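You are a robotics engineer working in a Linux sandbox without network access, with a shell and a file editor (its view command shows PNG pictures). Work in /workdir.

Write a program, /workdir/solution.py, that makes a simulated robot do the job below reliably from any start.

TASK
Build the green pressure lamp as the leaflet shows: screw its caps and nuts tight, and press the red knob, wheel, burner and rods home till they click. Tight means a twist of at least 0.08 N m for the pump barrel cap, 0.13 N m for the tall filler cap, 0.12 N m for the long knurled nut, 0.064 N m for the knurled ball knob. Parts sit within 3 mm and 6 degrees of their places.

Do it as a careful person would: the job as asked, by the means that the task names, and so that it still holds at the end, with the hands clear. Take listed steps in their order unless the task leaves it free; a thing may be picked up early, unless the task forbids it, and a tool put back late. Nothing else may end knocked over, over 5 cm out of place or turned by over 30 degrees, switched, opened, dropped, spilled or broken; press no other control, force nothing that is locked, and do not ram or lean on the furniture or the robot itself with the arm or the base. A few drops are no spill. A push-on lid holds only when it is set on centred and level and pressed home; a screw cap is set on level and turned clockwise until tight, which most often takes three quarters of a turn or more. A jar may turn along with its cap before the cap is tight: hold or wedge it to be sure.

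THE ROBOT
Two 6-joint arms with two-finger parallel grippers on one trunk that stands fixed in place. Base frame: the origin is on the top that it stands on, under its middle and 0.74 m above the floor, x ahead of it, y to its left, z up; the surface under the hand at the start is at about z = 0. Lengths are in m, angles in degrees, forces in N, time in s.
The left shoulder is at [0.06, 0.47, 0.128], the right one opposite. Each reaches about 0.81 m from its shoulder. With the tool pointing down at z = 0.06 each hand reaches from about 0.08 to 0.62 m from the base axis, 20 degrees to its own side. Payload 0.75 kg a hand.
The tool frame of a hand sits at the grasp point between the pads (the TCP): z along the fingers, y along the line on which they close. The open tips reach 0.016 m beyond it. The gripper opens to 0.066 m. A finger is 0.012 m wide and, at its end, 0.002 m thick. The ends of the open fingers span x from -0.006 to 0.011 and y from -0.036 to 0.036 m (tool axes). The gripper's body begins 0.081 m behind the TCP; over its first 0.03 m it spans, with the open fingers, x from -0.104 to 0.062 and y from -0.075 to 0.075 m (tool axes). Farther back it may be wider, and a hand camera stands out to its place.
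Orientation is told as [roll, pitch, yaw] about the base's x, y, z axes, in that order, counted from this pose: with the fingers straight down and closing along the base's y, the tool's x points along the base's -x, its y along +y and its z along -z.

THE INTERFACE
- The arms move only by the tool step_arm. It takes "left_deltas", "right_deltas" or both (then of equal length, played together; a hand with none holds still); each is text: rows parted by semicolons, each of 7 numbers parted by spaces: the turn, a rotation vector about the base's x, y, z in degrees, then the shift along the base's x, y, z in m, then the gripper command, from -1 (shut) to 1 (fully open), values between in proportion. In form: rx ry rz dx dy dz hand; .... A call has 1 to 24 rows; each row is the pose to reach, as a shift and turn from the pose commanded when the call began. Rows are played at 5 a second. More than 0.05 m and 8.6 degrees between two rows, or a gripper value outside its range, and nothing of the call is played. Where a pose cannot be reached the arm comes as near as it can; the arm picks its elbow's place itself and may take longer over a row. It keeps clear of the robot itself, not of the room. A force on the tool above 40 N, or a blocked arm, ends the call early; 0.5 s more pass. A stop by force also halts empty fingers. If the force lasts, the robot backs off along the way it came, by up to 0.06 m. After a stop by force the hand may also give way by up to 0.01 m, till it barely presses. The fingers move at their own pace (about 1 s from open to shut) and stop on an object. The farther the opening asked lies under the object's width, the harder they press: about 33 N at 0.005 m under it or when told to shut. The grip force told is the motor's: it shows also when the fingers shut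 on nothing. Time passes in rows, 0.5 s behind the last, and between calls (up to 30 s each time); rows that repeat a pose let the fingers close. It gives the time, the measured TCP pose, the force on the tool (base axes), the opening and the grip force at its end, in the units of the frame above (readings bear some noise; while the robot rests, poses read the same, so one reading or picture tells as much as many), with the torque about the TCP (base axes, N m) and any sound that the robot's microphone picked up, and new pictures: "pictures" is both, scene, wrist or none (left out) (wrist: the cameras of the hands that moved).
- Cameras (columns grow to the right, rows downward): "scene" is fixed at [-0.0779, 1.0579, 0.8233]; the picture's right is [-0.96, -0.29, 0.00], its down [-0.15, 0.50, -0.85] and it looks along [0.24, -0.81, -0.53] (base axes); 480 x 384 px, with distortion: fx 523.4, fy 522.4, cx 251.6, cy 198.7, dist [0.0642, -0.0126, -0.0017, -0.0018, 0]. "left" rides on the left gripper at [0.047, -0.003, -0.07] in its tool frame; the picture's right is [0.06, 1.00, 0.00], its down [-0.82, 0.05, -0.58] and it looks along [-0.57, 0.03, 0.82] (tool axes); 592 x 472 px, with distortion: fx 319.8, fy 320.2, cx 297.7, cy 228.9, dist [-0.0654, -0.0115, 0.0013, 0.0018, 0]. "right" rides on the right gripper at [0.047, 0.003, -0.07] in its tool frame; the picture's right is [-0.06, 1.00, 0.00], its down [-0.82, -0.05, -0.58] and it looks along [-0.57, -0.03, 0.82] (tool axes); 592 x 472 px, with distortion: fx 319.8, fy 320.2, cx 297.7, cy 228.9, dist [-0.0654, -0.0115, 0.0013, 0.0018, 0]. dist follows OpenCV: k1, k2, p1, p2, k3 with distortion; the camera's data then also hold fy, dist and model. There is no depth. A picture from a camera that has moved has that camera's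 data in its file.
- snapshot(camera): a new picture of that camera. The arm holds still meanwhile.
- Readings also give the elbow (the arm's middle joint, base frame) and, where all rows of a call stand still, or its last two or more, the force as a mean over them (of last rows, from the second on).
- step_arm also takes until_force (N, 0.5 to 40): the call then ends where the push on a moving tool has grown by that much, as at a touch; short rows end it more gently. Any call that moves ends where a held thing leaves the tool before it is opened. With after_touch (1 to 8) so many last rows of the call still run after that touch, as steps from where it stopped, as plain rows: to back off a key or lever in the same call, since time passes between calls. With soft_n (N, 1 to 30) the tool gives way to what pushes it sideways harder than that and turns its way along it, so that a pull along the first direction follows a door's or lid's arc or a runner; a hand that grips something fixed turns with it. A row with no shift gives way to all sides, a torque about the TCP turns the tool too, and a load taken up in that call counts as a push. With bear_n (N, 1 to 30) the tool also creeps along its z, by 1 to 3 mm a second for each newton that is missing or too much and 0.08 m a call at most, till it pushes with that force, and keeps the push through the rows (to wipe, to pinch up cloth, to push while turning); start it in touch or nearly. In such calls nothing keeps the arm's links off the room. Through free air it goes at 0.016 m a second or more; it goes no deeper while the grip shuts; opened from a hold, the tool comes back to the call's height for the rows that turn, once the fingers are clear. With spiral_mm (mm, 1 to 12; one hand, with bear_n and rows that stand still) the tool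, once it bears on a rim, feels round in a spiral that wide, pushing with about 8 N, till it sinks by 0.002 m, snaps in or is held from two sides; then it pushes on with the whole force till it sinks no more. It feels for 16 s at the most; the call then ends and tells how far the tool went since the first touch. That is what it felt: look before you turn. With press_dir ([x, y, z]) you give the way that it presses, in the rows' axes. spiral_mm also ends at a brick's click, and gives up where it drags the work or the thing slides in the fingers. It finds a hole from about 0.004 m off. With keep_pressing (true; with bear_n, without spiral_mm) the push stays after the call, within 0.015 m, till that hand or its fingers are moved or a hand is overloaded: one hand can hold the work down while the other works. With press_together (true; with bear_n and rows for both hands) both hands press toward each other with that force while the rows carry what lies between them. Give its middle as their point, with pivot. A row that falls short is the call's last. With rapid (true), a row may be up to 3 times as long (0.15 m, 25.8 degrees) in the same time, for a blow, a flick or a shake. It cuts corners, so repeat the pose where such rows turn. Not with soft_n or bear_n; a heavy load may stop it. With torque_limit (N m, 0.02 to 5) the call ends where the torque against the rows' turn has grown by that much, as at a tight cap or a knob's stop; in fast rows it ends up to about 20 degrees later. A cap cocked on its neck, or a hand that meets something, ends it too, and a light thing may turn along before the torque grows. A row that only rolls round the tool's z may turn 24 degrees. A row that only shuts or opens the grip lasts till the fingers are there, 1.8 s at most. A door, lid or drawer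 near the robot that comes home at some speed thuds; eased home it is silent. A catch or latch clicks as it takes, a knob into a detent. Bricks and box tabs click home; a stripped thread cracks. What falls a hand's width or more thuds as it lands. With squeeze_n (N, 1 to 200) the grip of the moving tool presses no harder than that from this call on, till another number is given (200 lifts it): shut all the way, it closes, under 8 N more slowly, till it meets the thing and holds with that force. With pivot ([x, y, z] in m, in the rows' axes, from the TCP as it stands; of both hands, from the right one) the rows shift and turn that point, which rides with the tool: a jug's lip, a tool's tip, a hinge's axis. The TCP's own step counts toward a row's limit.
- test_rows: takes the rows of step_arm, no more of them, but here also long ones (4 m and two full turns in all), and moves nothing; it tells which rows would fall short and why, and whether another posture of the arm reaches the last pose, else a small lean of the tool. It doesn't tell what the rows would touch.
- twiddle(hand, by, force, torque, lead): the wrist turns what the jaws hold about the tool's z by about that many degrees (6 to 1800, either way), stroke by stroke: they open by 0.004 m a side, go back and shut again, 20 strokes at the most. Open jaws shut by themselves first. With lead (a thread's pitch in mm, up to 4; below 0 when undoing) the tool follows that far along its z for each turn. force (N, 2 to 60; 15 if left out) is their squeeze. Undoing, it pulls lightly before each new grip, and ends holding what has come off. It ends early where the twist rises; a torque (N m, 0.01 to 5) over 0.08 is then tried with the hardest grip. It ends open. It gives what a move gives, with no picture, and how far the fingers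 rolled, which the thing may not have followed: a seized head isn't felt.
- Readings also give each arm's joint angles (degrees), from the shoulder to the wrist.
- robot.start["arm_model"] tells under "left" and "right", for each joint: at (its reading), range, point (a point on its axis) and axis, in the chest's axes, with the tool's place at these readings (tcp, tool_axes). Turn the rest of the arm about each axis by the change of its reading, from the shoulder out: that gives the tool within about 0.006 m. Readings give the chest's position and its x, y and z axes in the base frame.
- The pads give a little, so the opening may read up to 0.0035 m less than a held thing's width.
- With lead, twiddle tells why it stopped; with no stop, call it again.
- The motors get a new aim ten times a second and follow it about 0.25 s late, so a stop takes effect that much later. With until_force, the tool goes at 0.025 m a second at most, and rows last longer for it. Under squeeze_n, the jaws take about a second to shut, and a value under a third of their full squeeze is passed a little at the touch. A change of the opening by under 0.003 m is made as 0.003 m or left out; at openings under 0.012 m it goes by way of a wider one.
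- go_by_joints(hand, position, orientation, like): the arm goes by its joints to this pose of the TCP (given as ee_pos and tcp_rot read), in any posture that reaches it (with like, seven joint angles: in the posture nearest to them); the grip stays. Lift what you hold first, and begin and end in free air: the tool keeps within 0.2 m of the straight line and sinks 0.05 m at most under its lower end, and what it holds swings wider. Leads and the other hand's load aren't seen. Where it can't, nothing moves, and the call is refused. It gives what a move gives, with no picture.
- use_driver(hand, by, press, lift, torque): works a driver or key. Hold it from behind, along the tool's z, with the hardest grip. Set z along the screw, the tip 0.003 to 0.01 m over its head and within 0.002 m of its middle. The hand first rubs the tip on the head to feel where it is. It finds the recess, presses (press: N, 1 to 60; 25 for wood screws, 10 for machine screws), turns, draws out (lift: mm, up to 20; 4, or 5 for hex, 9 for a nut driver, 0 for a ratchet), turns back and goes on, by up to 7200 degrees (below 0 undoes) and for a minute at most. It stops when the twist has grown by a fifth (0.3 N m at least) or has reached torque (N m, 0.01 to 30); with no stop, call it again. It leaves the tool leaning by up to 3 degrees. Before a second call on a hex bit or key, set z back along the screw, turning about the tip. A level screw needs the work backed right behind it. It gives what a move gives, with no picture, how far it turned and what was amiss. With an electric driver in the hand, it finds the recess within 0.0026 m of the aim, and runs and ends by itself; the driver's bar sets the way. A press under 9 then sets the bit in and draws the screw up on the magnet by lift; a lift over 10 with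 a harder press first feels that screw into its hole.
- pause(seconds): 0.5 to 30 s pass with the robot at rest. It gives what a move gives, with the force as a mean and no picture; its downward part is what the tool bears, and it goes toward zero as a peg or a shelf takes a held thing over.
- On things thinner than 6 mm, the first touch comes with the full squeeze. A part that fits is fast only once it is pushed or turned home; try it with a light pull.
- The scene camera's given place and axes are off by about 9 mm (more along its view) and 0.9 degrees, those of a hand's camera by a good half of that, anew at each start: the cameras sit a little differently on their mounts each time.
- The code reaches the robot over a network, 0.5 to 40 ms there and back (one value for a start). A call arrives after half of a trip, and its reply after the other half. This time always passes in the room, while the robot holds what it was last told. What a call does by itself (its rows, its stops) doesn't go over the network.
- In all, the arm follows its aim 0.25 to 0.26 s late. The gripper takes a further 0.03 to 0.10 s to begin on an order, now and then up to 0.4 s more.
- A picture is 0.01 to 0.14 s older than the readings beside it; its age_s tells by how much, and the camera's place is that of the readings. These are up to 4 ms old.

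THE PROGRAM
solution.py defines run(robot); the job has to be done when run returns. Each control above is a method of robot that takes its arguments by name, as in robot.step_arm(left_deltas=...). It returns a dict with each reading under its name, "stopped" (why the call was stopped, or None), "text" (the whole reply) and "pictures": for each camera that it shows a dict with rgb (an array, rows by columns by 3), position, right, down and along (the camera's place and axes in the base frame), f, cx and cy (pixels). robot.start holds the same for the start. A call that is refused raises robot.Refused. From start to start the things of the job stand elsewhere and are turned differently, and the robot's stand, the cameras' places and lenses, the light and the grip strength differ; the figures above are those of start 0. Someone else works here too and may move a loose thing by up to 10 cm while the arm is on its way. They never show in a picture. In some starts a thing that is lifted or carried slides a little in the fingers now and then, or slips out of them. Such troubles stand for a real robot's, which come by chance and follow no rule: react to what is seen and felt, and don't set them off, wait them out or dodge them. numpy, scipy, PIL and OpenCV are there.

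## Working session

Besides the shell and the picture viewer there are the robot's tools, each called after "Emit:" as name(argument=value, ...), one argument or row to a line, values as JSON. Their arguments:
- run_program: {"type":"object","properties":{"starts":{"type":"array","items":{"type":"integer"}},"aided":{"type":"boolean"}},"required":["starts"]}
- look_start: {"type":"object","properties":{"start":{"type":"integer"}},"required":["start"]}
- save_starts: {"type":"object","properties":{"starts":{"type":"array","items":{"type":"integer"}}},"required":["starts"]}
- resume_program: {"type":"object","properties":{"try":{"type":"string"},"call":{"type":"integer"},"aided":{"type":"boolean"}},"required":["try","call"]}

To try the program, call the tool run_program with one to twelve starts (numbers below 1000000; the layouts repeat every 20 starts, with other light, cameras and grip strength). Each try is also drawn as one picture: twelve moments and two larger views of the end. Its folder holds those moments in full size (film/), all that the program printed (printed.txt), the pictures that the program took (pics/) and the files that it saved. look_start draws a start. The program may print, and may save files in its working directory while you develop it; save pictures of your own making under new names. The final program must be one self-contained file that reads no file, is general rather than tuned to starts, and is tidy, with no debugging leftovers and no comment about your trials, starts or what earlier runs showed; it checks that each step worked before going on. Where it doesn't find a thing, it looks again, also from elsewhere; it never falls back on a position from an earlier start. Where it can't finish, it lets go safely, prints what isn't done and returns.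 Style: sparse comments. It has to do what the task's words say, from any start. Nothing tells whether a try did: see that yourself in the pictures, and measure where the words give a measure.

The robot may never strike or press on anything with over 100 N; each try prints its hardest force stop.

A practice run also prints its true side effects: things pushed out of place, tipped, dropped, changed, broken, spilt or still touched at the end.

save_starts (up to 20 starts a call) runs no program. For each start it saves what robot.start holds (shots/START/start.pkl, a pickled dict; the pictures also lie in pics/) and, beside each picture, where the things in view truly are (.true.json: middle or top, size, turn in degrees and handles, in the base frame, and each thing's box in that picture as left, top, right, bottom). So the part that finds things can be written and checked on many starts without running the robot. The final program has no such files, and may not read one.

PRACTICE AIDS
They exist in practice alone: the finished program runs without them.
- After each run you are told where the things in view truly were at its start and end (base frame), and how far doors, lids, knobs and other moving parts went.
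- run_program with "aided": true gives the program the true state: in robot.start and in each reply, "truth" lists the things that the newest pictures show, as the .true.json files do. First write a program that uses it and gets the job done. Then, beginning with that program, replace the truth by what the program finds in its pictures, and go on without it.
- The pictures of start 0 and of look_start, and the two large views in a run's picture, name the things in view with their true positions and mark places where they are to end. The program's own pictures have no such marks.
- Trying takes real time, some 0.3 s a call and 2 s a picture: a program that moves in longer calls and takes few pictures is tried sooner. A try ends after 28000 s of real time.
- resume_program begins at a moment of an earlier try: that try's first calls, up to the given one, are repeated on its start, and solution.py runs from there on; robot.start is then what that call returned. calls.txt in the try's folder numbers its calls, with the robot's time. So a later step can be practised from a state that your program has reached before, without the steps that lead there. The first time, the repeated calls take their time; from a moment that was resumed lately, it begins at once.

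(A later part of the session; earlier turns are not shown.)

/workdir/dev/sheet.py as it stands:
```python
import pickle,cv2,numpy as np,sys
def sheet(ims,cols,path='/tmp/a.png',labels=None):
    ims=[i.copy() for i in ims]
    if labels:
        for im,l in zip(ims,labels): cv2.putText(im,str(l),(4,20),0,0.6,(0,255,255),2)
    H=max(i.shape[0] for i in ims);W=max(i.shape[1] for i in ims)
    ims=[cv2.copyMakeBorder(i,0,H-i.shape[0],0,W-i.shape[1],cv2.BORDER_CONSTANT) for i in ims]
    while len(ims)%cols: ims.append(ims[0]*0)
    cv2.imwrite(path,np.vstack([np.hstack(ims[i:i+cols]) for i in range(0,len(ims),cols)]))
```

```bash
cd /workdir/dev; cat pa_hands.py pb_job.py; cat dbg.py exp9.py
```

```text
# ---------------------------------------------------------------- handling

GIVE = 1 / np.array([60, 265, 300, 15, 45, 15])


def slippage(arm, shift, turn):
    """How a held part may have slid and swung between the pads."""
    L = lever(PAD - arm.held.local[:3, 3])
    return L @ spread(shift * np.array([1, 0.1, 1]), turn * np.array([0.25, 1, 0.15])) @ L.T


def observe(arm, part, near, far, shove=0):
    """Looks at a part with both cameras; the tank may have been shoved by some millimetres."""
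    world = arm.world
    views = [world.snap(arm.other), world.snap(arm)]
    if shove:
        world.jostle(shove)
        track(views, world.things['tank'], spread(0, 0), spread([7, 7, 0], [0, 0, 6]))
    for view in views:
        view.placed = world.register(view)
    if part is arm.held:
        world.fit(views[:1], arm.fingers, 0.45, spread(0.2, 0.2))
    found = track(views, part, near, far)
    say('   observe', part.name, found, pose(part.T), 'local', pose(part.local))  #D
    return found


def check_load(arm, grip, scale=0.3, swings=()):
    """Finds how the part lies in the fingers; it may have swung by some of the angles."""
    world, part = arm.world, arm.held
    if not grip.holds(arm):
        raise Trouble(f'the {part.name} has slipped out')
    if observe(arm, part, slippage(arm, scale, 1.5 * scale), slippage(arm, 5, 10)) or not len(swings):
        return
    views, known = [arm.other.view, arm.view], [t for t in world.things.values() if t is not part]
    ghosts = [part.at(arm.T @ frame(PAD, rot(Y * angle)) @ shifted(part.local, -PAD)) for angle in swings]
    shares = [share * count / (count + 10) for share, count in (polish(g, views, known, spread(3, 5)) for g in ghosts)]
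    say('   swings', np.array(shares))  #D
    if max(shares) > enough(part.name):
        part.local = inv(arm.T) @ ghosts[np.argmax(shares)].T
        track(views, part, slippage(arm, 1.5, 3) + spread(0.5, 1), slippage(arm, 5, 10))


def approach(arm, grip, part, grasp, seated=False):
    """Brings the open fingers round the part."""
    travel(arm, arm.solve(shifted(part.T @ grasp, headroom(grip, part) * Z)), min(grip.width + 2 * PLAY, OPEN))
    view, far = look(arm), spread([6, 6, 0.5], np.array([2, 2, 8]) + 5 * np.abs(part.T[:3, 2]))
    if not seated and not track([view], part, spread([0.7, 0.7, 0.2], 0.7), far):
        arm.world.lose(part)
        raise Trouble(f'the {part.name} is not where it was')
    line(arm, shifted(part.T @ grasp, 15 * MM * Z))
    track([look(arm)], part, spread(0.2, 0.2), spread([1, 1, 0.3], 0.5) if seated else spread([2, 2, 0.3], 1))
    steer(arm, shifted(part.T @ grasp, 10 * MM * Z), PAD, 2, 3 * MM)
    goal = shifted(part.T @ grasp, -1.2 * MM * Z)
    if lower(arm, goal, PAD) > 3.5 * MM:
        raise Trouble(f'the fingers do not get round the {part.name}')
    if arm.force[2] < 7:
        steer(arm, goal, PAD, 2)
    say('   at grasp', pose(inv(part.T @ grasp) @ arm.T))  #D


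def close(arm, grip, part):
    arm.grip(0)
    say('   gripped', 'opening %.1f' % (arm.opening / MM), arm.force)  #D
    if grip.width and not grip.holds(arm):
        raise Trouble(f'the {part.name} is not between the fingers')


def unthread(world, step):
    """How far the part has to rise to be clear of the lamp."""
    d = world.things[step.name].T[:3, 3] - step.place.pose(world)[:3, 3]
    return max(step.place.lift(world) - d[2], 0) * (norm(d[:2]) < 15 * MM)


def take(arm, step, part, grasp):
    """Grips the part and lifts it."""
    approach(arm, step.grip, part, grasp)
    close(arm, step.grip, part)
    local, rise = inv(arm.T) @ part.T, max(headroom(step.grip, part), unthread(arm.world, step))
    arm.held, part.firm = part, False
    part.local = shifted(local, -Y * apply(local, apply(grasp, PAD))[1])
    arm.world.put(part.name, part.local, slippage(arm, 1, 2) + spread(0.3, 0.7), arm)
    line(arm, shifted(arm.T, rise * Z), 8 * MM)


def relax(arm):
    """Takes the push out of the joints."""
    arm.send([chain(arm.q + arm.lag(arm.q)[0])[0]])
    arm.slack = np.zeros(6)


def release(arm, grip, host):
    part = arm.held
    relax(arm)
    T = part.T
    arm.grip(grip.width + 1.5 * PLAY)
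    arm.held = None
    arm.world.put(part.name, inv(host.T) @ T, spread(1, 2), host)


def bring(arm, grip, place, falls):
    """Takes the held part through its gates and down to its place."""
    world, part = arm.world, arm.held

    def over(height):
        R = place.pose(world, part)[:3, :3]
        return frame(apply(world.things[guide].T, point) + (height - mouth) * Z, R) @ inv(part.local)

    def tip():
        return apply(part.local, mouth * Z)

    for k, (mouth, guide, point) in enumerate(place.gates):
        for height in (9 * MM, 4.5 * MM):
            if above(arm, over(height), tip()) > -1.5 * MM or not k:
                if k:
                    lower(arm, over(height), tip())
                else:
                    line(arm, over(np.clip(above(arm, over(0), tip()), height, height + 3 * MM)), 8 * MM)
                steer(arm, over(height), tip(), 2, 2 * MM)
                check_load(arm, grip)
        room, last = place.heights(world)[k], k == len(place.gates) - 1
        for attempt in range(6):
            aside = heading(2.4 * attempt) * 0.45 * MM * max(attempt - 1, 0) ** 0.7
            steer(arm, shifted(over(2 * MM), aside), tip())
            say('   gate', k, pose(part.T), 'off', (apply(arm.T, tip()) - apply(over(0), tip())) / MM)  #D
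            short = lower(arm, shifted(over(-room - 6 * MM if last else -3 * MM), aside), tip()) - 6 * MM * last
            say('   down', pose(part.T), 'short %.1f' % (short / MM), arm.force)  #D
            if short < (min(0.5 * room, 3 * MM) if last else 1.5 * MM) + 3 * MM * falls:
                break
            relax(arm)
            world.jostle(1)
            line(arm, shifted(arm.T, (5 * MM - above(arm, over(0), tip())) * Z), 6 * MM)
            check_load(arm, grip, 1)
        else:
            raise Trouble(f'the {part.name} does not go on')
    world.jostle(0.7)


def move(world, step, plan):
    """Takes the part, unless it is in hand already, and puts it at the plan's place."""
    arm, grip, part, swings = plan.arm, step.grip, world.things[step.name], np.arange(-60, 61, 10) * DEG

    def post_watcher():
        gates = plan.place.heights(world)
        stages = [shifted(plan.target, h * Z) for h in (gates[-1] + 6 * MM, gates[0] * (len(gates) > 1))]
        postures = column(arm, plan.target @ plan.grasp, plan.lift) + column(arm, part.T @ plan.grasp, headroom(grip, part))
        watch(arm.other, part, stages, plan.grasp, grip.width, postures)

    post_watcher()
    if arm.held is None:
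        take(arm, step, part, plan.grasp)
        check_load(arm, grip, 1, swings)
    for _ in range(3):
        slid = gap(inv(part.local), plan.grasp)
        if norm(slid[:3]) > 5 * MM or norm(slid[3:]) > 8 * DEG:
            plan = choose(world, step)
            post_watcher()
        before = part.local
        travel(arm, arm.solve(shifted(plan.target, plan.lift * Z) @ inv(part.local)))
        check_load(arm, grip, 1, swings)
        if norm(gap(inv(part.local), inv(before))[:3]) < 4 * MM:
            break
    falls = step.falls and plan.place is step.place
    bring(arm, grip, plan.place, falls)
    release(arm, grip, world.things[plan.place.host])
    if falls:
        part.local = shifted(part.local, -step.offset(world)[1] * Z)
    withdraw(arm)
    part.firm = observe(arm, part, spread(0.3, 0.5), spread([4, 4, 2 + 5 * falls], 4))


# ---------------------------------------------------------------- pressing and screwing

STIFF, FIRM, SPARE = 0.07, 0.1, 0.085


def get_hold(world, grip, part, turning):
    """Brings the arm that suits best round a part that rests in its place. Gives it, its grasp and its stroke."""
    choices, pad = [], AXLE if turning else PAD
    for arm in world.arms:
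        cost, Q = reaches(arm, grip, part, pad)
        cost, angle = sweeps(cost + 3 * (LEANS != 0)[:, None, None], Q) if turning else (
            cost + np.abs(LEANS)[:, None, None] / (15 * DEG), np.zeros(cost.shape))
        k = np.unravel_index(cost.argmin(), cost.shape)
        say('  hold', arm.side, 'cost %.1f lean %.0f turn %.0f angle %.0f' % (cost[k], LEANS[k[0]] / DEG, k[2] * 15, angle[k] / DEG), Q[k] / DEG)  #D
        choices.append((cost[k], arm, grasps(grip, pad)[k], angle[k]))
    cost, arm, grasp, angle = min(choices, key=lambda choice: choice[0])
    if not np.isfinite(cost):
        raise Trouble(f'neither arm can get at the {part.name}')
    postures = [arm.solve(part.T @ frame(R=rot(-Z * a)) @ grasp) for a in np.linspace(0, angle, 7)]
    watch(arm.other, part, [part.T], grasp, grip.width, postures + column(arm, part.T @ grasp, headroom(grip, part)))
    approach(arm, grip, part, grasp, True)
    return arm, grasp, angle


def press(world, step):
    """Pushes the part down, ever harder, until it clicks."""
    part, grip = world.things[step.name], step.ledge
    arm, grasp, _ = get_hold(world, grip, part, False)
    close(arm, grip, part)
    lower(arm, shifted(part.T @ grasp, -8 * MM * Z), PAD)
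    middle, play = arm.lag(arm.q)
    lead, start = middle - np.sign(arm.J[2]) * play * [0, 1, 1, 0, 0, 0], arm.T
    for force in range(6, 50, 3):
        arm.send([chain(arm.q + lead - force * GIVE * arm.J[2])[0]])
        say('     press', force, (apply(arm.T, PAD) - apply(start, PAD)) / MM, arm.force, (angles(arm.command) - arm.q) / DEG, world.sounds)  #D
        if world.clicked() or norm(arm.force) > 35 or norm(apply(arm.T, PAD) - apply(start, PAD)) > 14 * MM:
            break
    relax(arm)
    arm.grip(grip.width + 1.5 * PLAY)
    withdraw(arm)
    step.settle(world, step.deeper * (not world.clicked()))
    observe(arm, part, spread([0.3, 0.3, 1], 1), spread(1, 2), 1.5)
    if not world.clicked():
        raise Trouble(f'the {part.name} does not click')


class Stroke:
    """One turn of the hand about a cap's upright axis, with the last joint alone where the tool stands upright."""

    def __init__(self, arm, axis):
        self.arm, self.axis, self.start, self.q = arm, axis, arm.T, arm.q
        self.straight, self.angle = arm.T[2, 2] < -0.995, 0.0

    def turned(self):
        return self.arm.q[5] - self.q[5] if self.straight else -rotvec(self.arm.T[:3, :3] @ self.start[:3, :3].T)[2]

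    def twist(self):
        """The torque that the hand turns with, beyond its joints' friction."""
        return -self.arm.moment @ self.arm.reading[:3, 2] - 0.05 if self.straight else self.arm.moment[2] - 0.13

    def to(self, angle, pace=8 * DEG, **options):
        """Turns clockwise to an angle from the start; returns whether the hand was let through."""
        arm = self.arm
        turns = np.linspace(self.angle, angle, 2 + int(abs(angle - self.angle) / pace))
        if self.straight:
            free = arm.send([arm.command @ frame(R=rot(Z * (a - self.angle))) for a in turns[1:]], **options)
        else:
            turns = np.linspace(self.angle, angle, 3 + int(abs(angle - self.angle) / (2.5 * DEG)))
            Q = arm.solve(np.array([frame(self.axis, rot(-Z * a)) @ shifted(self.start, -self.axis) for a in turns]))
            if not np.isfinite(Q).all():
                raise Trouble(f'the {arm.side} arm cannot turn that far')
            free = arm.follow(Q + np.linspace(arm.q - Q[0], 0, len(Q)), pace=min(pace, 7.5 * DEG), **options)
        self.angle = angle if free else self.turned()
        say('     turn', free, '%.1f %.1f' % (self.angle / DEG, self.turned() / DEG), apply(arm.T, AXLE) / MM, arm.force, 'twist %.2f op %.1f' % (self.twist(), arm.opening / MM), truly())  #D
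        return free

    def tighten(self, angle, pace, twist, stiff):
        """Turns fast while the cap runs freely, then in small steps until it bears well over the twist or the fingers
        slide on it. Returns the most that it bore."""
        last, most, slow, strained = 0.0, 0.0, 5 * stiff, 0
        while self.angle < angle + (5 if slow else -1) * DEG and strained < 8 and most < twist + SPARE:
            if slow:
                self.to(self.angle + 1.5 * DEG)
            elif not self.to(min(self.angle + 16 * pace, angle), pace, torque_limit=0.11):
                slow = 6
            last, most = self.twist(), max(most, (last + self.twist()) / 2)
            slow = max(slow - 1, 4 * (last > STIFF))
            strained += most > max(twist, FIRM)
        return most


def screw(world, step):
    """Turns the part clockwise, stroke by stroke, until it is down and bears its twist."""
    part, tank, grip = world.things[step.name], world.things['tank'], step.grip
    arm, grasp, angle = get_hold(world, grip, part, True)
    borne, held = 0.0, 0
    for _ in range(int(10 * 2 * np.pi / angle)):
        close(arm, grip, part)
        world.fixed.add(step.name)
        stroke, low = Stroke(arm, part.T[:3, 3]), step.offset(world)[1] < 1.4 * MM
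        borne = stroke.tighten(angle, (4 if low else 14) * DEG, step.twist, borne > STIFF)
        held += borne > max(step.twist, FIRM)
        tight = held == 3 or borne > step.twist + SPARE
        relax(arm)
        arm.grip(grip.width + 1.5 * PLAY)
        observe(arm, part, spread([0.2, 0.2, 0.8], [0.3, 0.3, 0]), spread([1, 1, 2], [1, 1, 0]), 1 + (borne > STIFF))
        step.settle(world, step.deeper)
        say('   stroke', tight, 'borne %.2f' % borne, pose(part.local), 'tank', pose(tank.T))  #D
        if tight:
            break
        stroke.to(0, 22 * DEG)
        # The tank creeps along with the cap; gripping a little to one side draws it back.
        back = np.cross(part.T[:3, 3] - tank.T[:3, 3], Z) * np.clip(rotvec(tank.T[:3, :3])[2] / 4, -DEG, DEG)
        steer(arm, shifted(part.T @ grasp, back - 1 * MM * Z), AXLE, 3)
    withdraw(arm)
    observe(arm, part, spread(0.5, 0.5), spread([1, 1, 2], 1))
    if not tight or step.offset(world)[1] > 2 * MM:
        raise Trouble(f'the {part.name} is not tight')


# ---------------------------------------------------------------- the job

TRIES = 10


def free_hand(arm, step):
    """Gets the hand out of whatever it was at. What it holds is put down at a station, or else right where it is."""
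    world, part, grip = arm.world, arm.held, step.grip
    relax(arm)
    if part is not None and grip.holds(arm):
        try:
            line(arm, shifted(arm.T, (unthread(world, step) + 1 * MM) * Z), 8 * MM)
            return move(world, step, choose(world, step, direct=False))
        except Trouble:
            if arm.held is not None and grip.holds(arm):
                lower(arm, shifted(arm.T, -arm.T[2, 3] * Z), PAD)
                release(arm, grip, world.board)
    if arm.held is not None:
        arm.held = None
        world.lose(part)
    if arm.hand < -0.99:
        arm.grip(arm.opening + 1.5 * PLAY)
    if Room(arm).margins(arm.q[None], arm.opening)[0] < 0.7 * WIDE:
        withdraw(arm)


def set_in(world, step):
    """Takes the part a stage nearer to its place; returns whether it rests there."""
    if step.name not in world.things:
        seek(world, step)
    part = world.things[step.name]
    if not part.firm or (part.T[2, 2] < 0.9 and part.parent is None):
        inspect(world, part)
    if step.rests(world):
        return True
    move(world, step, choose(world, step))
    part.firm = part.firm and (step.rests(world) or part.parent is world.board)
    return part.firm and step.rests(world)


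def advance(world, step):
    """Does the next thing for this part; returns whether the part is done."""
    if step.ledge and world.clicked() and step.name in world.things:
        world.fixed.add(step.name)
    if step.name not in world.fixed and not set_in(world, step):
        return False
    step.settle(world, step.deeper)
    if step.twist:
        screw(world, step)
    elif step.ledge and not world.clicked():
        press(world, step)
    step.settle(world, 0)
    return True


def build_in(world, step):
    world.sounds.clear()
    world.setbacks = 0
    for _ in range(TRIES):
        try:
            if advance(world, step):
                return True
        except world.troubles as trouble:
            print(f'{step.name}: {trouble}')
            say('TROUBLE', trouble, '' if isinstance(trouble, Trouble) else traceback.format_exc())  #D
            world.setbacks += 1
            world.kit[step.name].firm = False
            for arm in sorted(world.arms, key=lambda arm: arm.held is None):
                with contextlib.suppress(*world.troubles):
                    free_hand(arm, step)
    return False


def run(robot):
    world, todo = World(robot), list(STEPS)
    try:
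        survey(world)
        while todo and build_in(world, todo[0]):
            todo.pop(0)
    except world.troubles as trouble:
        print(trouble)
    for arm in world.arms:
        with contextlib.suppress(*world.troubles):
            park(arm)
    print('Not done: ' + ', '.join(step.name for step in todo) if todo else 'The lamp is built.')
# ---- development logging
import os, pickle, time, traceback, sys
np.set_printoptions(precision=2, suppress=True, linewidth=200)
START = int(os.getcwd().split('start')[-1]) if 'start' in os.getcwd() else -1
OUT, LOG = open('out.txt', 'w'), open('log.pkl', 'wb')
LIMIT = 1e9
class TimeUp(Exception): pass
class Rec:
    def __init__(s, robot):
        s.r, s.start, s.Refused, s.n, s.clock = robot, robot.start, robot.Refused, 0, 0
    def __getattr__(s, name):
        def f(**k):
            if s.clock > LIMIT: raise TimeUp()
            try: r = getattr(s.r, name)(**k)
            except s.Refused as e:
                say('REFUSED', name, e); pickle.dump((name, k, str(e)), LOG); raise
            s.n += 1; s.clock = r.get('clock', s.clock); s.truth = r.get('truth')
            pickle.dump((name, k, {**r, 'pictures': {c: {a: b for a, b in p.items() if a != 'rgb'} for c, p in (r.get('pictures') or {}).items()}}), LOG); LOG.flush()
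            extra = [l for l in r.get('text', '').split('\n') if l and not l.startswith(('clock', 'left', 'right', 'chest'))]
            if name != 'snapshot' and (extra or r.get('stopped')): say('   >>', name, r.get('stopped'), '|'.join(extra)[:400])
            return r
        return f
REC = None
def say(*a): print('%d/%.0f' % (REC.n, REC.clock) if REC else '', *a, file=OUT, flush=True)
KEY = {'pump cap': 'pump barrel cap', 'filler cap': 'tall filler cap', 'nut': 'long knurled nut', 'ball': 'knurled ball knob'}
NOW = None
def truly():
    return [(t['yaw'], t['centre'][2]) for t in getattr(REC, 'truth', None) or [] if t['name'] == KEY.get(NOW)] if REC and 'truth' in vars(REC) else ''
def pose(T): return '(%.1f %.1f %.1f|%.1f %.1f %.1f)' % (*T[:3, 3] / MM, *rotvec(T[:3, :3]) / DEG)
_fit = World.fit
def fit_logged(self, views, things, *a, **k):
    before = [t.T for t in things]; cam = views[0].arm.camera()
    q = _fit(self, views, things, *a, **k)
    say('  fit', ''.join(v.arm.side[0] + str(v.n) for v in views), [t.name for t in things] if len(things) < 4 else len(things), '%.2f' % q, self.count, 'cam %.1f' % (norm(gap(cam, views[0].T)[:3]) / MM),
        ' '.join('%s %.1f' % (t.name, norm(gap(t.T, b)[:3]) / MM) for t, b in zip(things, before) if norm(gap(t.T, b)[:3]) > .5 * MM))
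    note(self, views, things, q)
    return q
def note(self, views, things, q):
    for view in views: pickle.dump(('fit', view.n, dict(side=view.arm.side, T=view.arm.camera(), q=q, hand={a.side: (a.T, a.opening) for a in self.arms}, fitted=[t.name for t in things], things={n: t.T for n, t in self.things.items()})), LOG)
_track = track
def track(views, part, *a):
    r = _track(views, part, *a); note(views[0].arm.world, views, [part], r); return r
World.fit = fit_logged
_snap = World.snap
def snap_logged(self, arm):
    view = _snap(self, arm); view.n = REC.n; return view
World.snap = snap_logged
def wrap_run(f):
    def run(robot):
        global REC
        REC = Rec(robot); t0 = time.time()
        pickle.dump(('start', None, {**robot.start, 'pictures': {c: {a: b for a, b in p.items() if a != 'rgb'} for c, p in robot.start['pictures'].items()}}), LOG)
        try: f(REC)
        except Exception: say(traceback.format_exc())
        say('END wall %.0f cpu %.0f' % (time.time() - t0, time.process_time())); LOG.flush()
    return run
def report(world):
    import json, glob
    NAMES={'leather-cupped plunger':'plunger','fuel strainer':'strainer','perforated collar':'collar','burner plate':'plate','brass heat baffle':'baffle','straight generator':'generator','clean glass globe':'globe','frame top ring':'ring','green enamel hood':'hood','pump barrel cap':'pump cap','red pump knob':'knob','tall filler cap':'filler cap','black valve handwheel':'wheel','long knurled nut':'nut','twin-mantle burner':'burner'}
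    tr = {NAMES.get(t['name']): np.array(t['centre']) for f in glob.glob(f'/workdir/shots/{START%20}/pics/*.true.json') for t in json.load(open(f))['things']}
    org = np.r_[tr['plate'][:2] - [.11, .175], 0]
    say('SURVEY', ' '.join('%s:%s' % (n, 'MISSING' if n not in world.things else '%.0f' % (norm(apply(world.things[n].T, (world.things[n].cloud.max(0) + world.things[n].cloud.min(0)) / 2) - tr[n] + org) / MM) if n in tr else pose(world.things[n].T)) for n in ZONES))

import io, glob
class _P(pickle.Pickler):
    def persistent_id(s, o):
        if isinstance(o, Rec): return 'robot'
        if isinstance(o, type) and globals().get(o.__name__) is o and o.__module__ == Rec.__module__: return o.__name__
class _U(pickle.Unpickler):
    def persistent_load(s, k): return REC if k == 'robot' else globals()[k]
def checkpoint(world, tag):
    data = dict(P=world.P, members=[m.side if isinstance(m, Arm) else m.name for m in world.members],
                arms={a.side: {k: v for k, v in vars(a).items() if k not in ('world', 'other', 'fingers', 'held', 'body', 'forearm', 'view')} for a in world.arms},
                things={n: (t.local, None if t.parent is None else t.parent.name, t.slot, t.firm) for n, t in world.kit.items()}, known=list(world.things))
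    pickle.dump(data, open('ck_%.1f.pkl' % REC.clock, 'wb')); say('CHECKPOINT', tag)
def restore(robot):
    f = sorted(glob.glob('/workdir/runs/*_start%d/ck_%.1f.pkl' % (START, robot.start['clock'])))[-1]
    d = pickle.load(open(f, 'rb')); world = World.__new__(World)
    world.robot, world.P, world.sounds = robot, d['P'], []
    world.troubles, world.last_seen, world.fixed, world.setbacks = (Trouble, robot.Refused, ValueError), {}, set(), 0
    world.board = Thing('board', SHAPES['board'])
    world.kit = {name: Thing(name, SHAPES[name.rstrip(' 1234')]) for name in ('tank', *PARTS)}
    for n, (local, parent, slot, firm) in d['things'].items():
        t = world.kit[n]; t.local, t.parent, t.slot, t.firm = local, world.kit.get(parent, world.board if parent == 'board' else None), slot, firm
    world.things = {n: world.kit.get(n, world.board) for n in d['known']}
    world.arms = [Arm.__new__(Arm), Arm.__new__(Arm)]; world.left, world.right = world.arms
    for a, side, o in zip(world.arms, ('left', 'right'), world.arms[::-1]):
        vars(a).update(d['arms'][side]); a.world, a.other, a.held = world, o, None
        a.fingers = [Thing('finger', FINGERS[k], frame(k * Y * a.opening / 2), parent=a) for k in (-1, 1)]
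        a.body, a.forearm = Thing('hand', HAND, parent=a), Thing('forearm', FOREARM)
    for a in world.arms: world.snap(a)
    world.members = [getattr(world, n) if n in ('left', 'right') else world.kit[n] for n in d['members']]
    say('RESTORED', f); return world
def begin(robot):
    if robot.start['clock'] > 1: return restore(robot)
    world = World(robot); survey(world); report(world); checkpoint(world, 'survey'); return world
STEP = {s.name: s for s in STEPS}
def do(world, names):
    global NOW
    for n in names:
        NOW = n; say('STEP', n); t0 = REC.clock
        ok = build_in(world, STEP[n])
        say('RESULT', n, ok, '%.0fs' % (REC.clock - t0), pose(world.things[n].local) if n in world.things else 'lost', world.sounds)
        if not any(a.held for a in world.arms): checkpoint(world, n)
        if not ok: return False
    return True
ALL = [s.name for s in STEPS]
TRIES = 6
LIMIT = 2700
def run(robot):
    world = begin(robot)
    do(world, ALL)
    for a in world.arms: park(a)
run = wrap_run(run)
```

```bash
cd /workdir/dev; ls; cat off.py ed.py build.py; cat t_job.py; cat /tmp/seg; cat /tmp/tr.py; df -h /workdir | tail -1
```

```text
__pycache__
an1.py
armfit.py
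armfit2.py
ba.py
ba11.pkl
ba2.pkl
ba2.py
ba3.py
bak13
build.py
cams11.pkl
col.py
col2.py
crops.py
dbg.py
ed.py
exp1.py
exp2.py
exp3.py
exp4.py
exp5.py
exp6.py
exp7.py
exp8.py
exp9.py
fing0.py
fing1.py
found.pkl
fric.py
kin.py
lib0.py
measure.py
models0.py
off.py
old_p9.txt
old_pa.txt
p0_head.py
p1_shapes.py
p2_models.py
p3_view.py
p4_arm.py
p5_world.py
p6_find.py
p7_plan.py
p8_survey.py
p9_grasp.py
pa_hands.py
params.json
params_ba.json
pb_job.py
reg.pkl
reg.py
replay.py
sfm.py
sfm11.pkl
sheet.py
t0.py
t_find.py
t_grasp.py
t_job.py
t_lock.py
t_plan.py
t_reg.py
t_reg2.py
t_watch.py
tw.py
v1.py
v2.py
v3.py
v4.py
v5.py
import pickle,json,sys,os,time,glob
sys.path.insert(0,'/workdir/dev')
import build
say=truly=lambda *a:None
def pose(T): return '(%.1f %.1f %.1f|%.1f %.1f %.1f)' % (*T[:3, 3] / MM, *rotvec(T[:3, :3]) / DEG)
exec(build.source())
from sheet import sheet
if os.path.exists('/tmp/a.png'): os.remove('/tmp/a.png')
np.set_printoptions(precision=2,suppress=True,linewidth=200)
class Fake:
    class Refused(Exception): pass
    def __init__(s,start): s.start=start;s.now=start
    def step_arm(s,**k): return s.now
    def snapshot(s,camera): return s.now
def draw(view,E,k=1,crop=None,col=(255,0,255),gam=.8):
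    im=(255*(view.rgb[:,:,::-1].clip(0,255)/255)**gam).astype(np.uint8)
    im=cv2.resize(im,None,fx=k,fy=k,interpolation=cv2.INTER_CUBIC)
    if E is not None:
        u,v=view.pixels(E.uv)
        for a,b in zip((u+.5)*k-.5,(v+.5)*k-.5): cv2.circle(im,(int(a*16),int(b*16)),int(11 if k<3 else 18),col,-1,cv2.LINE_AA,4)
    if crop is not None:
        c=np.array(view.pixels(view.project(np.array([crop[0]]))))[:,0]*k; h=crop[1]
        im=cv2.getRectSubPix(im,(2*h,2*h),(float(c[0]),float(c[1])))
    return im[::-1,::-1]
NAMES={'leather-cupped plunger':'plunger','fuel strainer':'strainer','perforated collar':'collar','burner plate':'plate','brass heat baffle':'baffle','straight generator':'generator','clean glass globe':'globe','frame top ring':'ring','green enamel hood':'hood','pump barrel cap':'pump cap','red pump knob':'knob','tall filler cap':'filler cap','black valve handwheel':'wheel','long knurled nut':'nut','twin-mantle burner':'burner','frame rod':'rod'}
def truth_of(st):
    o={}
    for f in glob.glob(f'/workdir/shots/{st%20}/pics/*.true.json'):
        j=json.load(open(f))
        for t in (j if isinstance(j,list) else j.get('things',j.get('truth'))): o[NAMES.get(t['name'],t['name'])]=t
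    return o
def origin(tr): return np.array([tr['plate']['centre'][0]-.110,tr['plate']['centre'][1]-.175,0])
def load_log(run):
    d=glob.glob(f'/workdir/runs/{run}')[0];f=open(d+'/log.pkl','rb');L=[]
    try:
        while 1: L.append(pickle.load(f))
    except (EOFError,pickle.UnpicklingError): pass
    calls={};fits={};n=0
    for a,b,c in L:
        if a=='start': calls[0]=('start',{},c)
        elif a=='fit': fits.setdefault(b,[]).append(c)
        elif a!='note' and not isinstance(c,str): n+=1;calls[n]=(a,b,c)
    return d,calls,fits
def pic(d,calls,n,cam=None):
    P=calls[n][2]['pictures'];cam=cam or list(P)[0]
    k=sum(cam in calls[i][2]['pictures'] for i in range(n))
    F=sorted(glob.glob(f'{d}/pics/*_{cam}.png'),key=lambda f:int(os.path.basename(f).split('_')[0]))
    return {**P[cam],'rgb':cv2.imread(F[k])[:,:,::-1]}
def logged_view(d,calls,fits,n,k=-1):
    f=fits[n][k];v=View(pic(d,calls,n),f['T'],(4.78,.235,-.415));v.n=n;v.side=f['side']
    v.things={m:Thing(m,SHAPES[m.rstrip(' 1234')],T) for m,T in f['things'].items()}
    v.fingers=[Thing('finger',FINGERS[s],T@frame(s*Y*o/2)) for T,o in f['hand'].values() for s in(-1,1)]
    v.scene=[*v.things.values(),*v.fingers];v.fitted=f['fitted'];return v
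def show(items,cols=3,k=1,crop=None,only=None,plain=False):
    ims=[];lab=[]
    for run,ns in items:
        d,calls,fits=load_log(run)
        for n in ns:
            if n in fits:
                v=logged_view(d,calls,fits,n);th=[t for t in v.scene if only is None or t.name in only]
                c=None if crop is None else ((apply(v.things[crop[0]].T,np.array(crop[1])*MM) if isinstance(crop[0],str) else np.array(crop[1])*MM),crop[2])
                if plain: ims.append(draw(v,None,k,c));lab.append(n)
                ims.append(draw(v,Edges(v,th,v.scene,4),k,c))
            else: ims.append(pic(d,calls,n)['rgb'][::-1,::-1,::-1])
            lab.append(f'{run[-3:]} {n}')
    sheet(ims,cols,labels=lab)
class Replay:
    class Refused(Exception): pass
    def __init__(s,run):
        s.d,s.calls,s.fits=load_log(run);s.n=0;s.start=s.calls[0][2]
    def next_view(s,w):
        while s.n+1 in s.calls:
            a,k,r=s.calls[s.n+1]
            if a=='snapshot':
                v=w.snap(w.left if k['camera']=='left' else w.right);v.n=s.n;return v
            w.call('step_arm')
    def step_arm(s,**k): s.n+=1;return s.calls[s.n][2]
    def snapshot(s,camera): s.n+=1;return {'pictures':{camera:pic(s.d,s.calls,s.n)}}
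def joint_log(run,side,n0,n1):
    d,calls,fits=load_log(run)
    rb=Fake(calls[0][2]);w=World(rb);a=getattr(w,side);cmd=None;D=[]
    for n in range(1,n1+1):
        name,k,r=calls[n]
        if name=='snapshot': continue
        if name=='go_by_joints' and k['hand']==side: cmd=shifted(read_pose(k['position'],k['orientation']),-a.shoulder)
        elif k.get(side+'_deltas') and cmd is not None:
            R=np.array(k[side+'_deltas'].split(';')[-1].split(),float);cmd=nudge(cmd,np.r_[R[3:6],R[:3]*DEG])
        else: continue
        a.read(r)
        if cmd is not None and n>=n0:
            T,J=jacobian(a.q);D.append(np.r_[n,(angles(cmd)-a.q)/DEG,J.T@np.r_[a.force,a.moment],a.force,a.reading[2,3]*1e3,a.q/DEG,r[side+'_grip_force']])
    return np.array(D)
def snaps(run,a,b,side=None):
    d,calls,fits=load_log(run)
    return [n for n in calls if a<=n<=b and calls[n][0]=='snapshot' and (side is None or calls[n][1]['camera'][0]==side)]
def sub(f,a,b,n=1):
    s=open(f).read(); assert s.count(a)>=1,(f,a); open(f,'w').write(s.replace(a,b) if n==0 else s.replace(a,b,n))
def between(f,a,b,new):
    s=open(f).read(); i=s.index(a); j=s.index(b,i) if b else len(s); open(f,'w').write(s[:i]+new+s[j:])
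import re,json,glob,sys
D='/workdir/dev/'
def fill(s,P,nd=1): return re.sub(r'\$(\w+)',lambda m:('%g'%round(P[m[1]],nd)) if nd<4 else repr(float(P[m[1]])),s)
def source(upto='pz',dev=True):
    P=json.load(open(D+'params.json'))
    s=''.join(fill(open(f).read(),P) for f in sorted(glob.glob(D+'p[0-9a-z]_*.py')) if f[len(D):][:2]<=upto)
    return s if dev else ''.join(l for l in s.splitlines(True) if not l.rstrip().endswith('#D'))
if __name__=='__main__':
    s=source(dev=len(sys.argv)>1)
    for f in sys.argv[1:]: s+='\n\n'+open(D+f).read()
    compile(s,'solution.py','exec');open('/workdir/solution.py','w').write(s);print(len(s.split('\n')),'lines')
from t_plan import *
import off,traceback
G=vars(off);LOUD=[]
def say_(*a):
    s=' '.join(map(str,a))
    if any(k in s for k in('plan','hold','TROUBLE','watch')): LOUD.append(s)
G['say']=say_;G['traceback']=traceback
B0=frame(np.array([68.6,-194,16.9])*MM,rot(np.array([-46.5,-53.2,-16.7])*DEG));C0=np.array([14,-138,0])*MM
def full(st,seed=0):
    rb,w=mkworld(st);tr=truth_of(st);o=origin(tr);rnd=np.random.default_rng(st+100*seed)
    for a in w.arms: a.view=View(rb.start['pictures'][a.side],a.camera(),a.wood);a.view.arm=a
    for n,T in HOMES.items(): w.put(n,T,spread(1,1))
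    for n in ZONES:
        c=np.array(tr[n]['centre'])-o if n in tr else np.array([-.16,-.04,0]) if n=='ball' else np.array([-.18,-.12,.01])
        if n=='burner':
            if tr[n]['tilt']>10: w.put(n,frame(c*[1,1,0],rot(Z*(tr[n]['yaw']+130)*DEG))@shifted(B0,-C0),spread(1,1))
        elif n=='nut':
            R=rot(Z*rnd.uniform(0,6.3))@rot(Y*90*DEG);c[2]=floor(c)+.0103;w.put(n,frame(c-R@Z*.015,R),spread(1,1))
        else:
            if n=='ball':
                O=np.vstack([apply(t.T,t.cloud) for t in list(w.things.values())[1:]])
                while 1:
                    c=np.r_[rnd.uniform(-.2,-.15),rnd.uniform(-.29,-.02),0]
                    if norm(O[:,:2]-c[:2],axis=1).min()>.035: break
            w.put(n,frame(np.r_[c[:2],floor(c)]),spread(1,1))
    return rb,w
S={}
def look_(arm): arm.view.T=arm.camera();return arm.view
def observe_(arm,part,*a):
    if part is not arm.held and 'T' in S:
        part.local=inv(part.parent.T)@S.pop('T')
    return True
_move,_press,_screw=move,press,screw
def move_(w,step,plan):
    _rel=G['release']
    def rel(arm,grip,host):
        S['T']=shifted(plan.place.pose(w,arm.held),-step.deeper*Z*(step.falls and plan.place is step.place));_rel(arm,grip,host)
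    G['release']=rel
    try:_move(w,step,plan)
    finally:G['release']=_rel
def press_(w,step):
    w.sounds.append('snap');S['T']=shifted(w.things[step.name].T,-step.deeper*Z);_press(w,step)
def screw_(w,step):
    S['n']=0;S['T']=shifted(w.things[step.name].T,-step.deeper*Z);_screw(w,step)
def run_(s,angle,pace,*a):
    s.to(angle,pace);S['n']+=1;return 1.0*(S['n']>1)
def inspect_(w,part):
    _p=G['which_way'];G['which_way']=lambda p,*a:(p.T,.8,1)
    try:_inspect(w,part)
    finally:G['which_way']=_p
_inspect=inspect
_grip=Arm.grip
def grip_(s,o,**k): _grip(s,o or S['width'],**k)
def close_(arm,grip,part): S['width']=max(grip.width,1e-4);arm.grip(0)
G.update(look=look_,observe=observe_,track=lambda *a:True,move=move_,press=press_,screw=screw_,inspect=inspect_,close=close_)
Arm.grip=grip_;Stroke.tighten=run_
if __name__=='__main__':
  verbose='-v' in sys.argv
  for st in map(int,[a for a in sys.argv[1:] if a!='-v']):
    rb,w=full(st%20,st//20);T0=time.process_time()
    for a,y in((w.left,170),(w.right,-250)): aim(a,np.array([0,y,15])*MM,0,65,.3)
    out=[]
    for step in STEPS:
        t0=time.process_time();LOUD.clear();r0=rb.rows
        ok=build_in(w,step)
        P=[s for s in LOUD if 'plan' in s]
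        if len(P)>1 or not ok or float(P[0].split('cost ')[1].split()[0])>6: out.append('%s%s[%s]'%(step.name,'' if ok else '!!!',' '.join(s.split(' to ')[0].split()[-1][0]+s.split('cost ')[1].split()[0] for s in P)))
        if verbose or not ok: print(step.name,*LOUD[:12],sep='\n',flush=True)
    for a in w.arms: park(a)
    print('START',st,'%.0fs'%(time.process_time()-T0),' '.join(out),flush=True)
#!/bin/bash
awk -v a="STEP $2\$" '$0~a{f=1;next} /STEP /{f=0} f' /workdir/runs/${R:-013}_start$1/out.txt
import sys
sys.path.insert(0,'/workdir/dev')
from off import *
run,a,b,*keys=sys.argv[1:]
d,calls,fits=load_log(run)
last={}
for n in range(int(a),int(b)+1):
    for x in calls[n][2].get('truth') or []:
        if any(k in x['name'] for k in keys) and calls[n][0]=='snapshot':
            s=(x['centre'],x.get('yaw'),x.get('tilt'))
            if last.get(x['name'])!=s: print(n,x['name'],*s)
            last[x['name']]=s
/dev/vda        252G  6.5G   75G   8% /
```

```bash
cd /workdir/dev; mkdir -p bak15; cp p*.py params.json dbg.py bak15/; cat > /tmp/v.py <<'E'
from off import *
def sharp(rgb):
    g=np.log(np.asarray(rgb,np.float32).mean(2)+30)
    out=[]
    for s in (0.6,2.0):
        b=cv2.GaussianBlur(g,(0,0),s); out.append(np.hypot(cv2.Sobel(b,-1,1,0,ksize=1),cv2.Sobel(b,-1,0,1,ksize=1)))
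    fine,coarse=out
    k=(coarse>np.percentile(coarse,97))&(fine>=cv2.dilate(fine,np.ones((3,3)))*0.9)
    n=g-cv2.GaussianBlur(g,(0,0),1.5);flat=coarse<np.percentile(coarse,40)
    return np.median(fine[k]/coarse[k]), n[flat].std()*100, np.asarray(rgb).mean()
for d in sorted(glob.glob('/workdir/runs/01[45]_start*')):
    o=[]
    for cam in('left','right'):
        F=sorted(glob.glob(f'{d}/pics/*_{cam}.png'))
        F=F[::max(1,len(F)//12)][:12]
        S=np.array([sharp(cv2.imread(f)[:,:,::-1]) for f in F])
        o.append('%s %.2f±%.2f noise %.2f mean %3.0f'%(cam[0],np.median(S[:,0]),S[:,0].std(),np.median(S[:,1]),np.median(S[:,2])))
    print(d[-11:],*o)
E
OMP_NUM_THREADS=1 PYTHONPATH=$PYTHONPATH:. python /tmp/v.py; head -60 /workdir/runs/015_start48/out.txt | cut -c1-170
```

```text
/014_start0 l 2.16±0.04 noise 1.73 mean  93 r 2.13±0.04 noise 2.24 mean  72
/014_start1 l 2.34±0.03 noise 1.51 mean  86 r 2.12±0.03 noise 2.83 mean  74
/014_start2 l 2.13±0.04 noise 1.32 mean  84 r 2.12±0.03 noise 1.89 mean  86
/014_start3 l 2.10±0.03 noise 2.03 mean  83 r 2.16±0.03 noise 1.62 mean  82
/014_start4 l 2.10±0.03 noise 2.21 mean  91 r 2.09±0.02 noise 1.28 mean  91
/014_start5 l 2.12±0.02 noise 1.04 mean  94 r 2.29±0.04 noise 2.23 mean  92
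015_start40 l 2.17±0.03 noise 0.88 mean  84 r 2.00±0.03 noise 1.75 mean  91
015_start41 l 1.93±0.02 noise 2.24 mean  89 r 2.27±0.03 noise 1.47 mean  81
015_start42 l 1.84±0.02 noise 1.31 mean 101 r 2.04±0.03 noise 1.89 mean  94
015_start43 l 2.40±0.04 noise 2.38 mean  94 r 2.09±0.03 noise 1.32 mean  82
015_start44 l 2.16±0.03 noise 2.30 mean  89 r 2.14±0.02 noise 0.98 mean  88
015_start45 l 2.13±0.03 noise 1.41 mean  80 r 2.09±0.03 noise 2.55 mean  76
015_start46 l 2.21±0.04 noise 1.03 mean  78 r 2.34±0.04 noise 1.50 mean  75
015_start48 l 1.94±0.02 noise 1.08 mean  87 r 2.28±0.03 noise 1.46 mean  79
015_start49 l 2.24±0.04 noise 0.90 mean  93 r 2.08±0.03 noise 1.40 mean  81
015_start50 l 2.08±0.03 noise 1.00 mean  87 r 1.88±0.02 noise 2.68 mean  71
015_start53 l 2.10±0.03 noise 1.01 mean  76 r 1.83±0.02 noise 2.32 mean  92
015_start54 l 2.18±0.03 noise 2.40 mean  85 r 1.84±0.02 noise 1.50 mean  75
3/4   fit l3 ['finger', 'finger'] 0.70 [260] cam 5.8 
3/4   fit l3 ['board', 'tank'] 0.52 [876] cam 8.3 
6/8   fit r6 ['finger', 'finger'] 0.73 [236] cam 4.1 
6/8   fit r6 ['board', 'tank'] 0.57 [906] cam 17.3 tank 0.5
8/10   fit l8 11 0.60 [1123] cam 0.9 
10/14   fit l10 11 0.58 [1585] cam 2.5 
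12/17   fit l12 11 0.59 [642] cam 0.8 
14/19   fit r14 11 0.63 [1137] cam 0.7 
16/21   fit r16 11 0.64 [1326] cam 0.4 
18/23   fit r18 11 0.64 [1178] cam 0.5 
20/26   fit r20 11 0.57 [475] cam 0.6 
22/28   fit r22 11 0.55 [93] cam 0.1 
24/30   fit r24 11 0.70 [418] cam 0.3 
26/33   fit r26 11 0.67 [380] cam 0.4 
28/35   fit r28 11 0.62 [277] cam 0.1 
28/35   find hood 0.34 (134.8 -349.3 11.8|-0.0 0.3 0.0) hood 0.34 (134.9 -349.3 11.8|-0.0 0.3 0.0) hood 0.34 (134.9 -349.3 11.7|-0.0 0.2 -0.0)
28/35   find 
28/35 SURVEY collar:0 globe:2 hood:1 burner:1 pump cap:0 knob:0 strainer:1 wheel:0 filler cap:1 nut:0 ball:(-177.8 -238.5 0.0|-0.5 -0.2 0.0)
28/35 CHECKPOINT survey
28/35 STEP plunger
28/35   plan plunger right to tank (0.0 -58.0 28.2|0.0 0.0 0.0) cost 1.6 = 0.3 + 1.3 lean 0 turn 330>315 [56. 21. 84.  1. 75. 94.] total 1.6
28/35   watch 53 best 3.18 own 0.10 far 0.26
31/59   fit r31 22 0.69 [596] cam 0.2 pump cap 0.6
31/59   fit r31 ['plunger'] 0.64 [81] cam 0.0 
33/60   fit r33 22 0.68 [625] cam 0.3 
33/60   fit r33 ['plunger'] 0.65 [91] cam 0.0 
33/60      creep [-0.55 -0.01 -4.83 -0.1  -0.17  0.04] [ 0.05  0.42  0.59  0.   -0.94  0.  ] [ 1.  1.  1. -1. -1.  1.] [0.4 0.  3. ]
34/61      creep [ 0.65 -0.21  0.   -0.14 -0.15  0.12] [ 0.    0.    0.   -0.15 -0.13  0.  ] [ 1.  1.  1. -1. -1.  1.] [ 0.6 -0.2  3. ]
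35/62      creep [ 0.76 -0.23 -4.02 -0.07 -0.14  0.02] [ 0.    0.52  0.32 -0.17 -0.82  0.  ] [ 1.  1.  1. -1. -1.  1.] [ 0.3 -0.8  2.6]
36/62      creep [-0.61  0.4  -2.5   0.15  0.18 -0.19] [ 0.13  0.29  0.24  0.   -0.38  0.28] [ 1.  1.  1. -1. -1.  1.] [ 0.4 -0.2  3.5]
37/63      creep [-0.17  0.41 -2.5   0.26  0.01 -0.23] [ 0.09  0.25  0.27  0.   -0.54  0.28] [ 1.  1.  1. -1. -1.  1.] [0.1 0.  3.7]
38/64      creep [ 0.13 -0.82 -2.5   0.21  0.06 -0.2 ] [ 0.    0.25  0.28 -0.25 -0.48  0.28] [ 1.  1.  1. -1. -1.  1.] [ 0.6 -0.2  3.5]
39/64      creep [ 0.75 -0.51 -0.3   0.33 -0.15  0.09] [ 0.    0.    0.07 -0.25 -0.24  0.  ] [ 1.  1.  1. -1. -1.  1.] [0.2 0.3 3.5]
40/65      creep [ 0.47 -0.16  0.    0.23  0.07  0.12] [ 0.    0.    0.   -0.11 -0.09  0.  ] [ 1.  1.  1. -1. -1.  1.] [-0.2  0.7  4.2]
41/66    at grasp (-0.5 -0.5 2.3|0.3 -0.6 0.1)
42/67    gripped opening 4.4 [2.6 0.9 7.1]
45/69   fit l44 21 0.56 [890] cam 0.5 burner 0.5 globe 0.9
45/69   fit r45 21 0.69 [509] cam 0.2 
45/69   fit l44 ['finger', 'finger'] 0.68 [39] cam 0.0 
45/69   fit l44r45 ['plunger'] 0.57 [50, 117] cam 0.0 plunger 0.8
45/69   fit l44r45 ['plunger'] 0.56 [50, 117] cam 0.0 plunger 0.9
45/69   fit l44r45 ['plunger'] 0.52 [50, 117] cam 0.0 plunger 0.9
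45/69    observe plunger True (-10.1 -315.2 47.7|-0.5 -0.6 0.5) local (3.6 0.3 63.3|46.7 173.8 -0.3)
48/73   fit l47 21 0.55 [855] cam 0.1 
48/73   fit r48 21 0.68 [484] cam 0.4 nut 0.5
48/73   fit l47 ['finger', 'finger'] 0.57 [79] cam 0.1 
48/73   fit l47r48 ['plunger'] 0.61 [80, 115] cam 0.0 
48/73    observe plunger True (-0.3 -59.3 106.0|-0.2 -0.1 -15.1) local (3.7 0.1 62.7|46.7 173.8 -0.0)
49/74      creep [-0.8   0.22 -2.95  0.24 -0.11 -0.  ] [ 0.    0.    0.56  0.17 -0.56  0.  ] [-1.  1.  1.  1. -1. -1.] [0.3 0.9 1.9]
50/75      creep [ 0.76 -0.28  0.    0.04 -0.54  0.05] [-0.1   0.    0.    0.   -0.04  0.  ] [-1.  1.  1.  1. -1. -1.] [-1.2  1.6  2. ]
53/76   fit l52 21 0.54 [845] cam 0.1 
53/76   fit r53 21 0.66 [461] cam 0.2 
53/76   fit l52 ['finger', 'finger'] 0.54 [81] cam 0.0 
53/76   fit l52r53 ['plunger'] 0.60 [79, 113] cam 0.0 
53/76   fit l52r53 ['plunger'] 0.58 [79, 113] cam 0.0 
53/76   fit l52r53 ['plunger'] 0.56 [79, 113] cam 0.0 
53/76    observe plunger True (-0.5 -57.5 95.5|-0.1 0.7 -15.2) local (3.7 -0.0 62.4|46.7 173.6 0.1)
54/76      creep [ 0.22 -0.01 -3.81  0.03  0.12 -0.  ] [ 0.    0.    0.72 -0.04 -0.82  0.  ] [ 1. -1.  1. -1. -1.  1.] [6.5 7.3 1.8]
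55/77      creep [-0.01  0.34 -1.61 -0.03  0.32  0.03] [ 0.02  0.    0.3   0.   -0.4   0.  ] [ 1. -1.  1. -1. -1.  1.] [6. 7. 1.]
58/78   fit l57 21 0.54 [846] cam 0.0 
```

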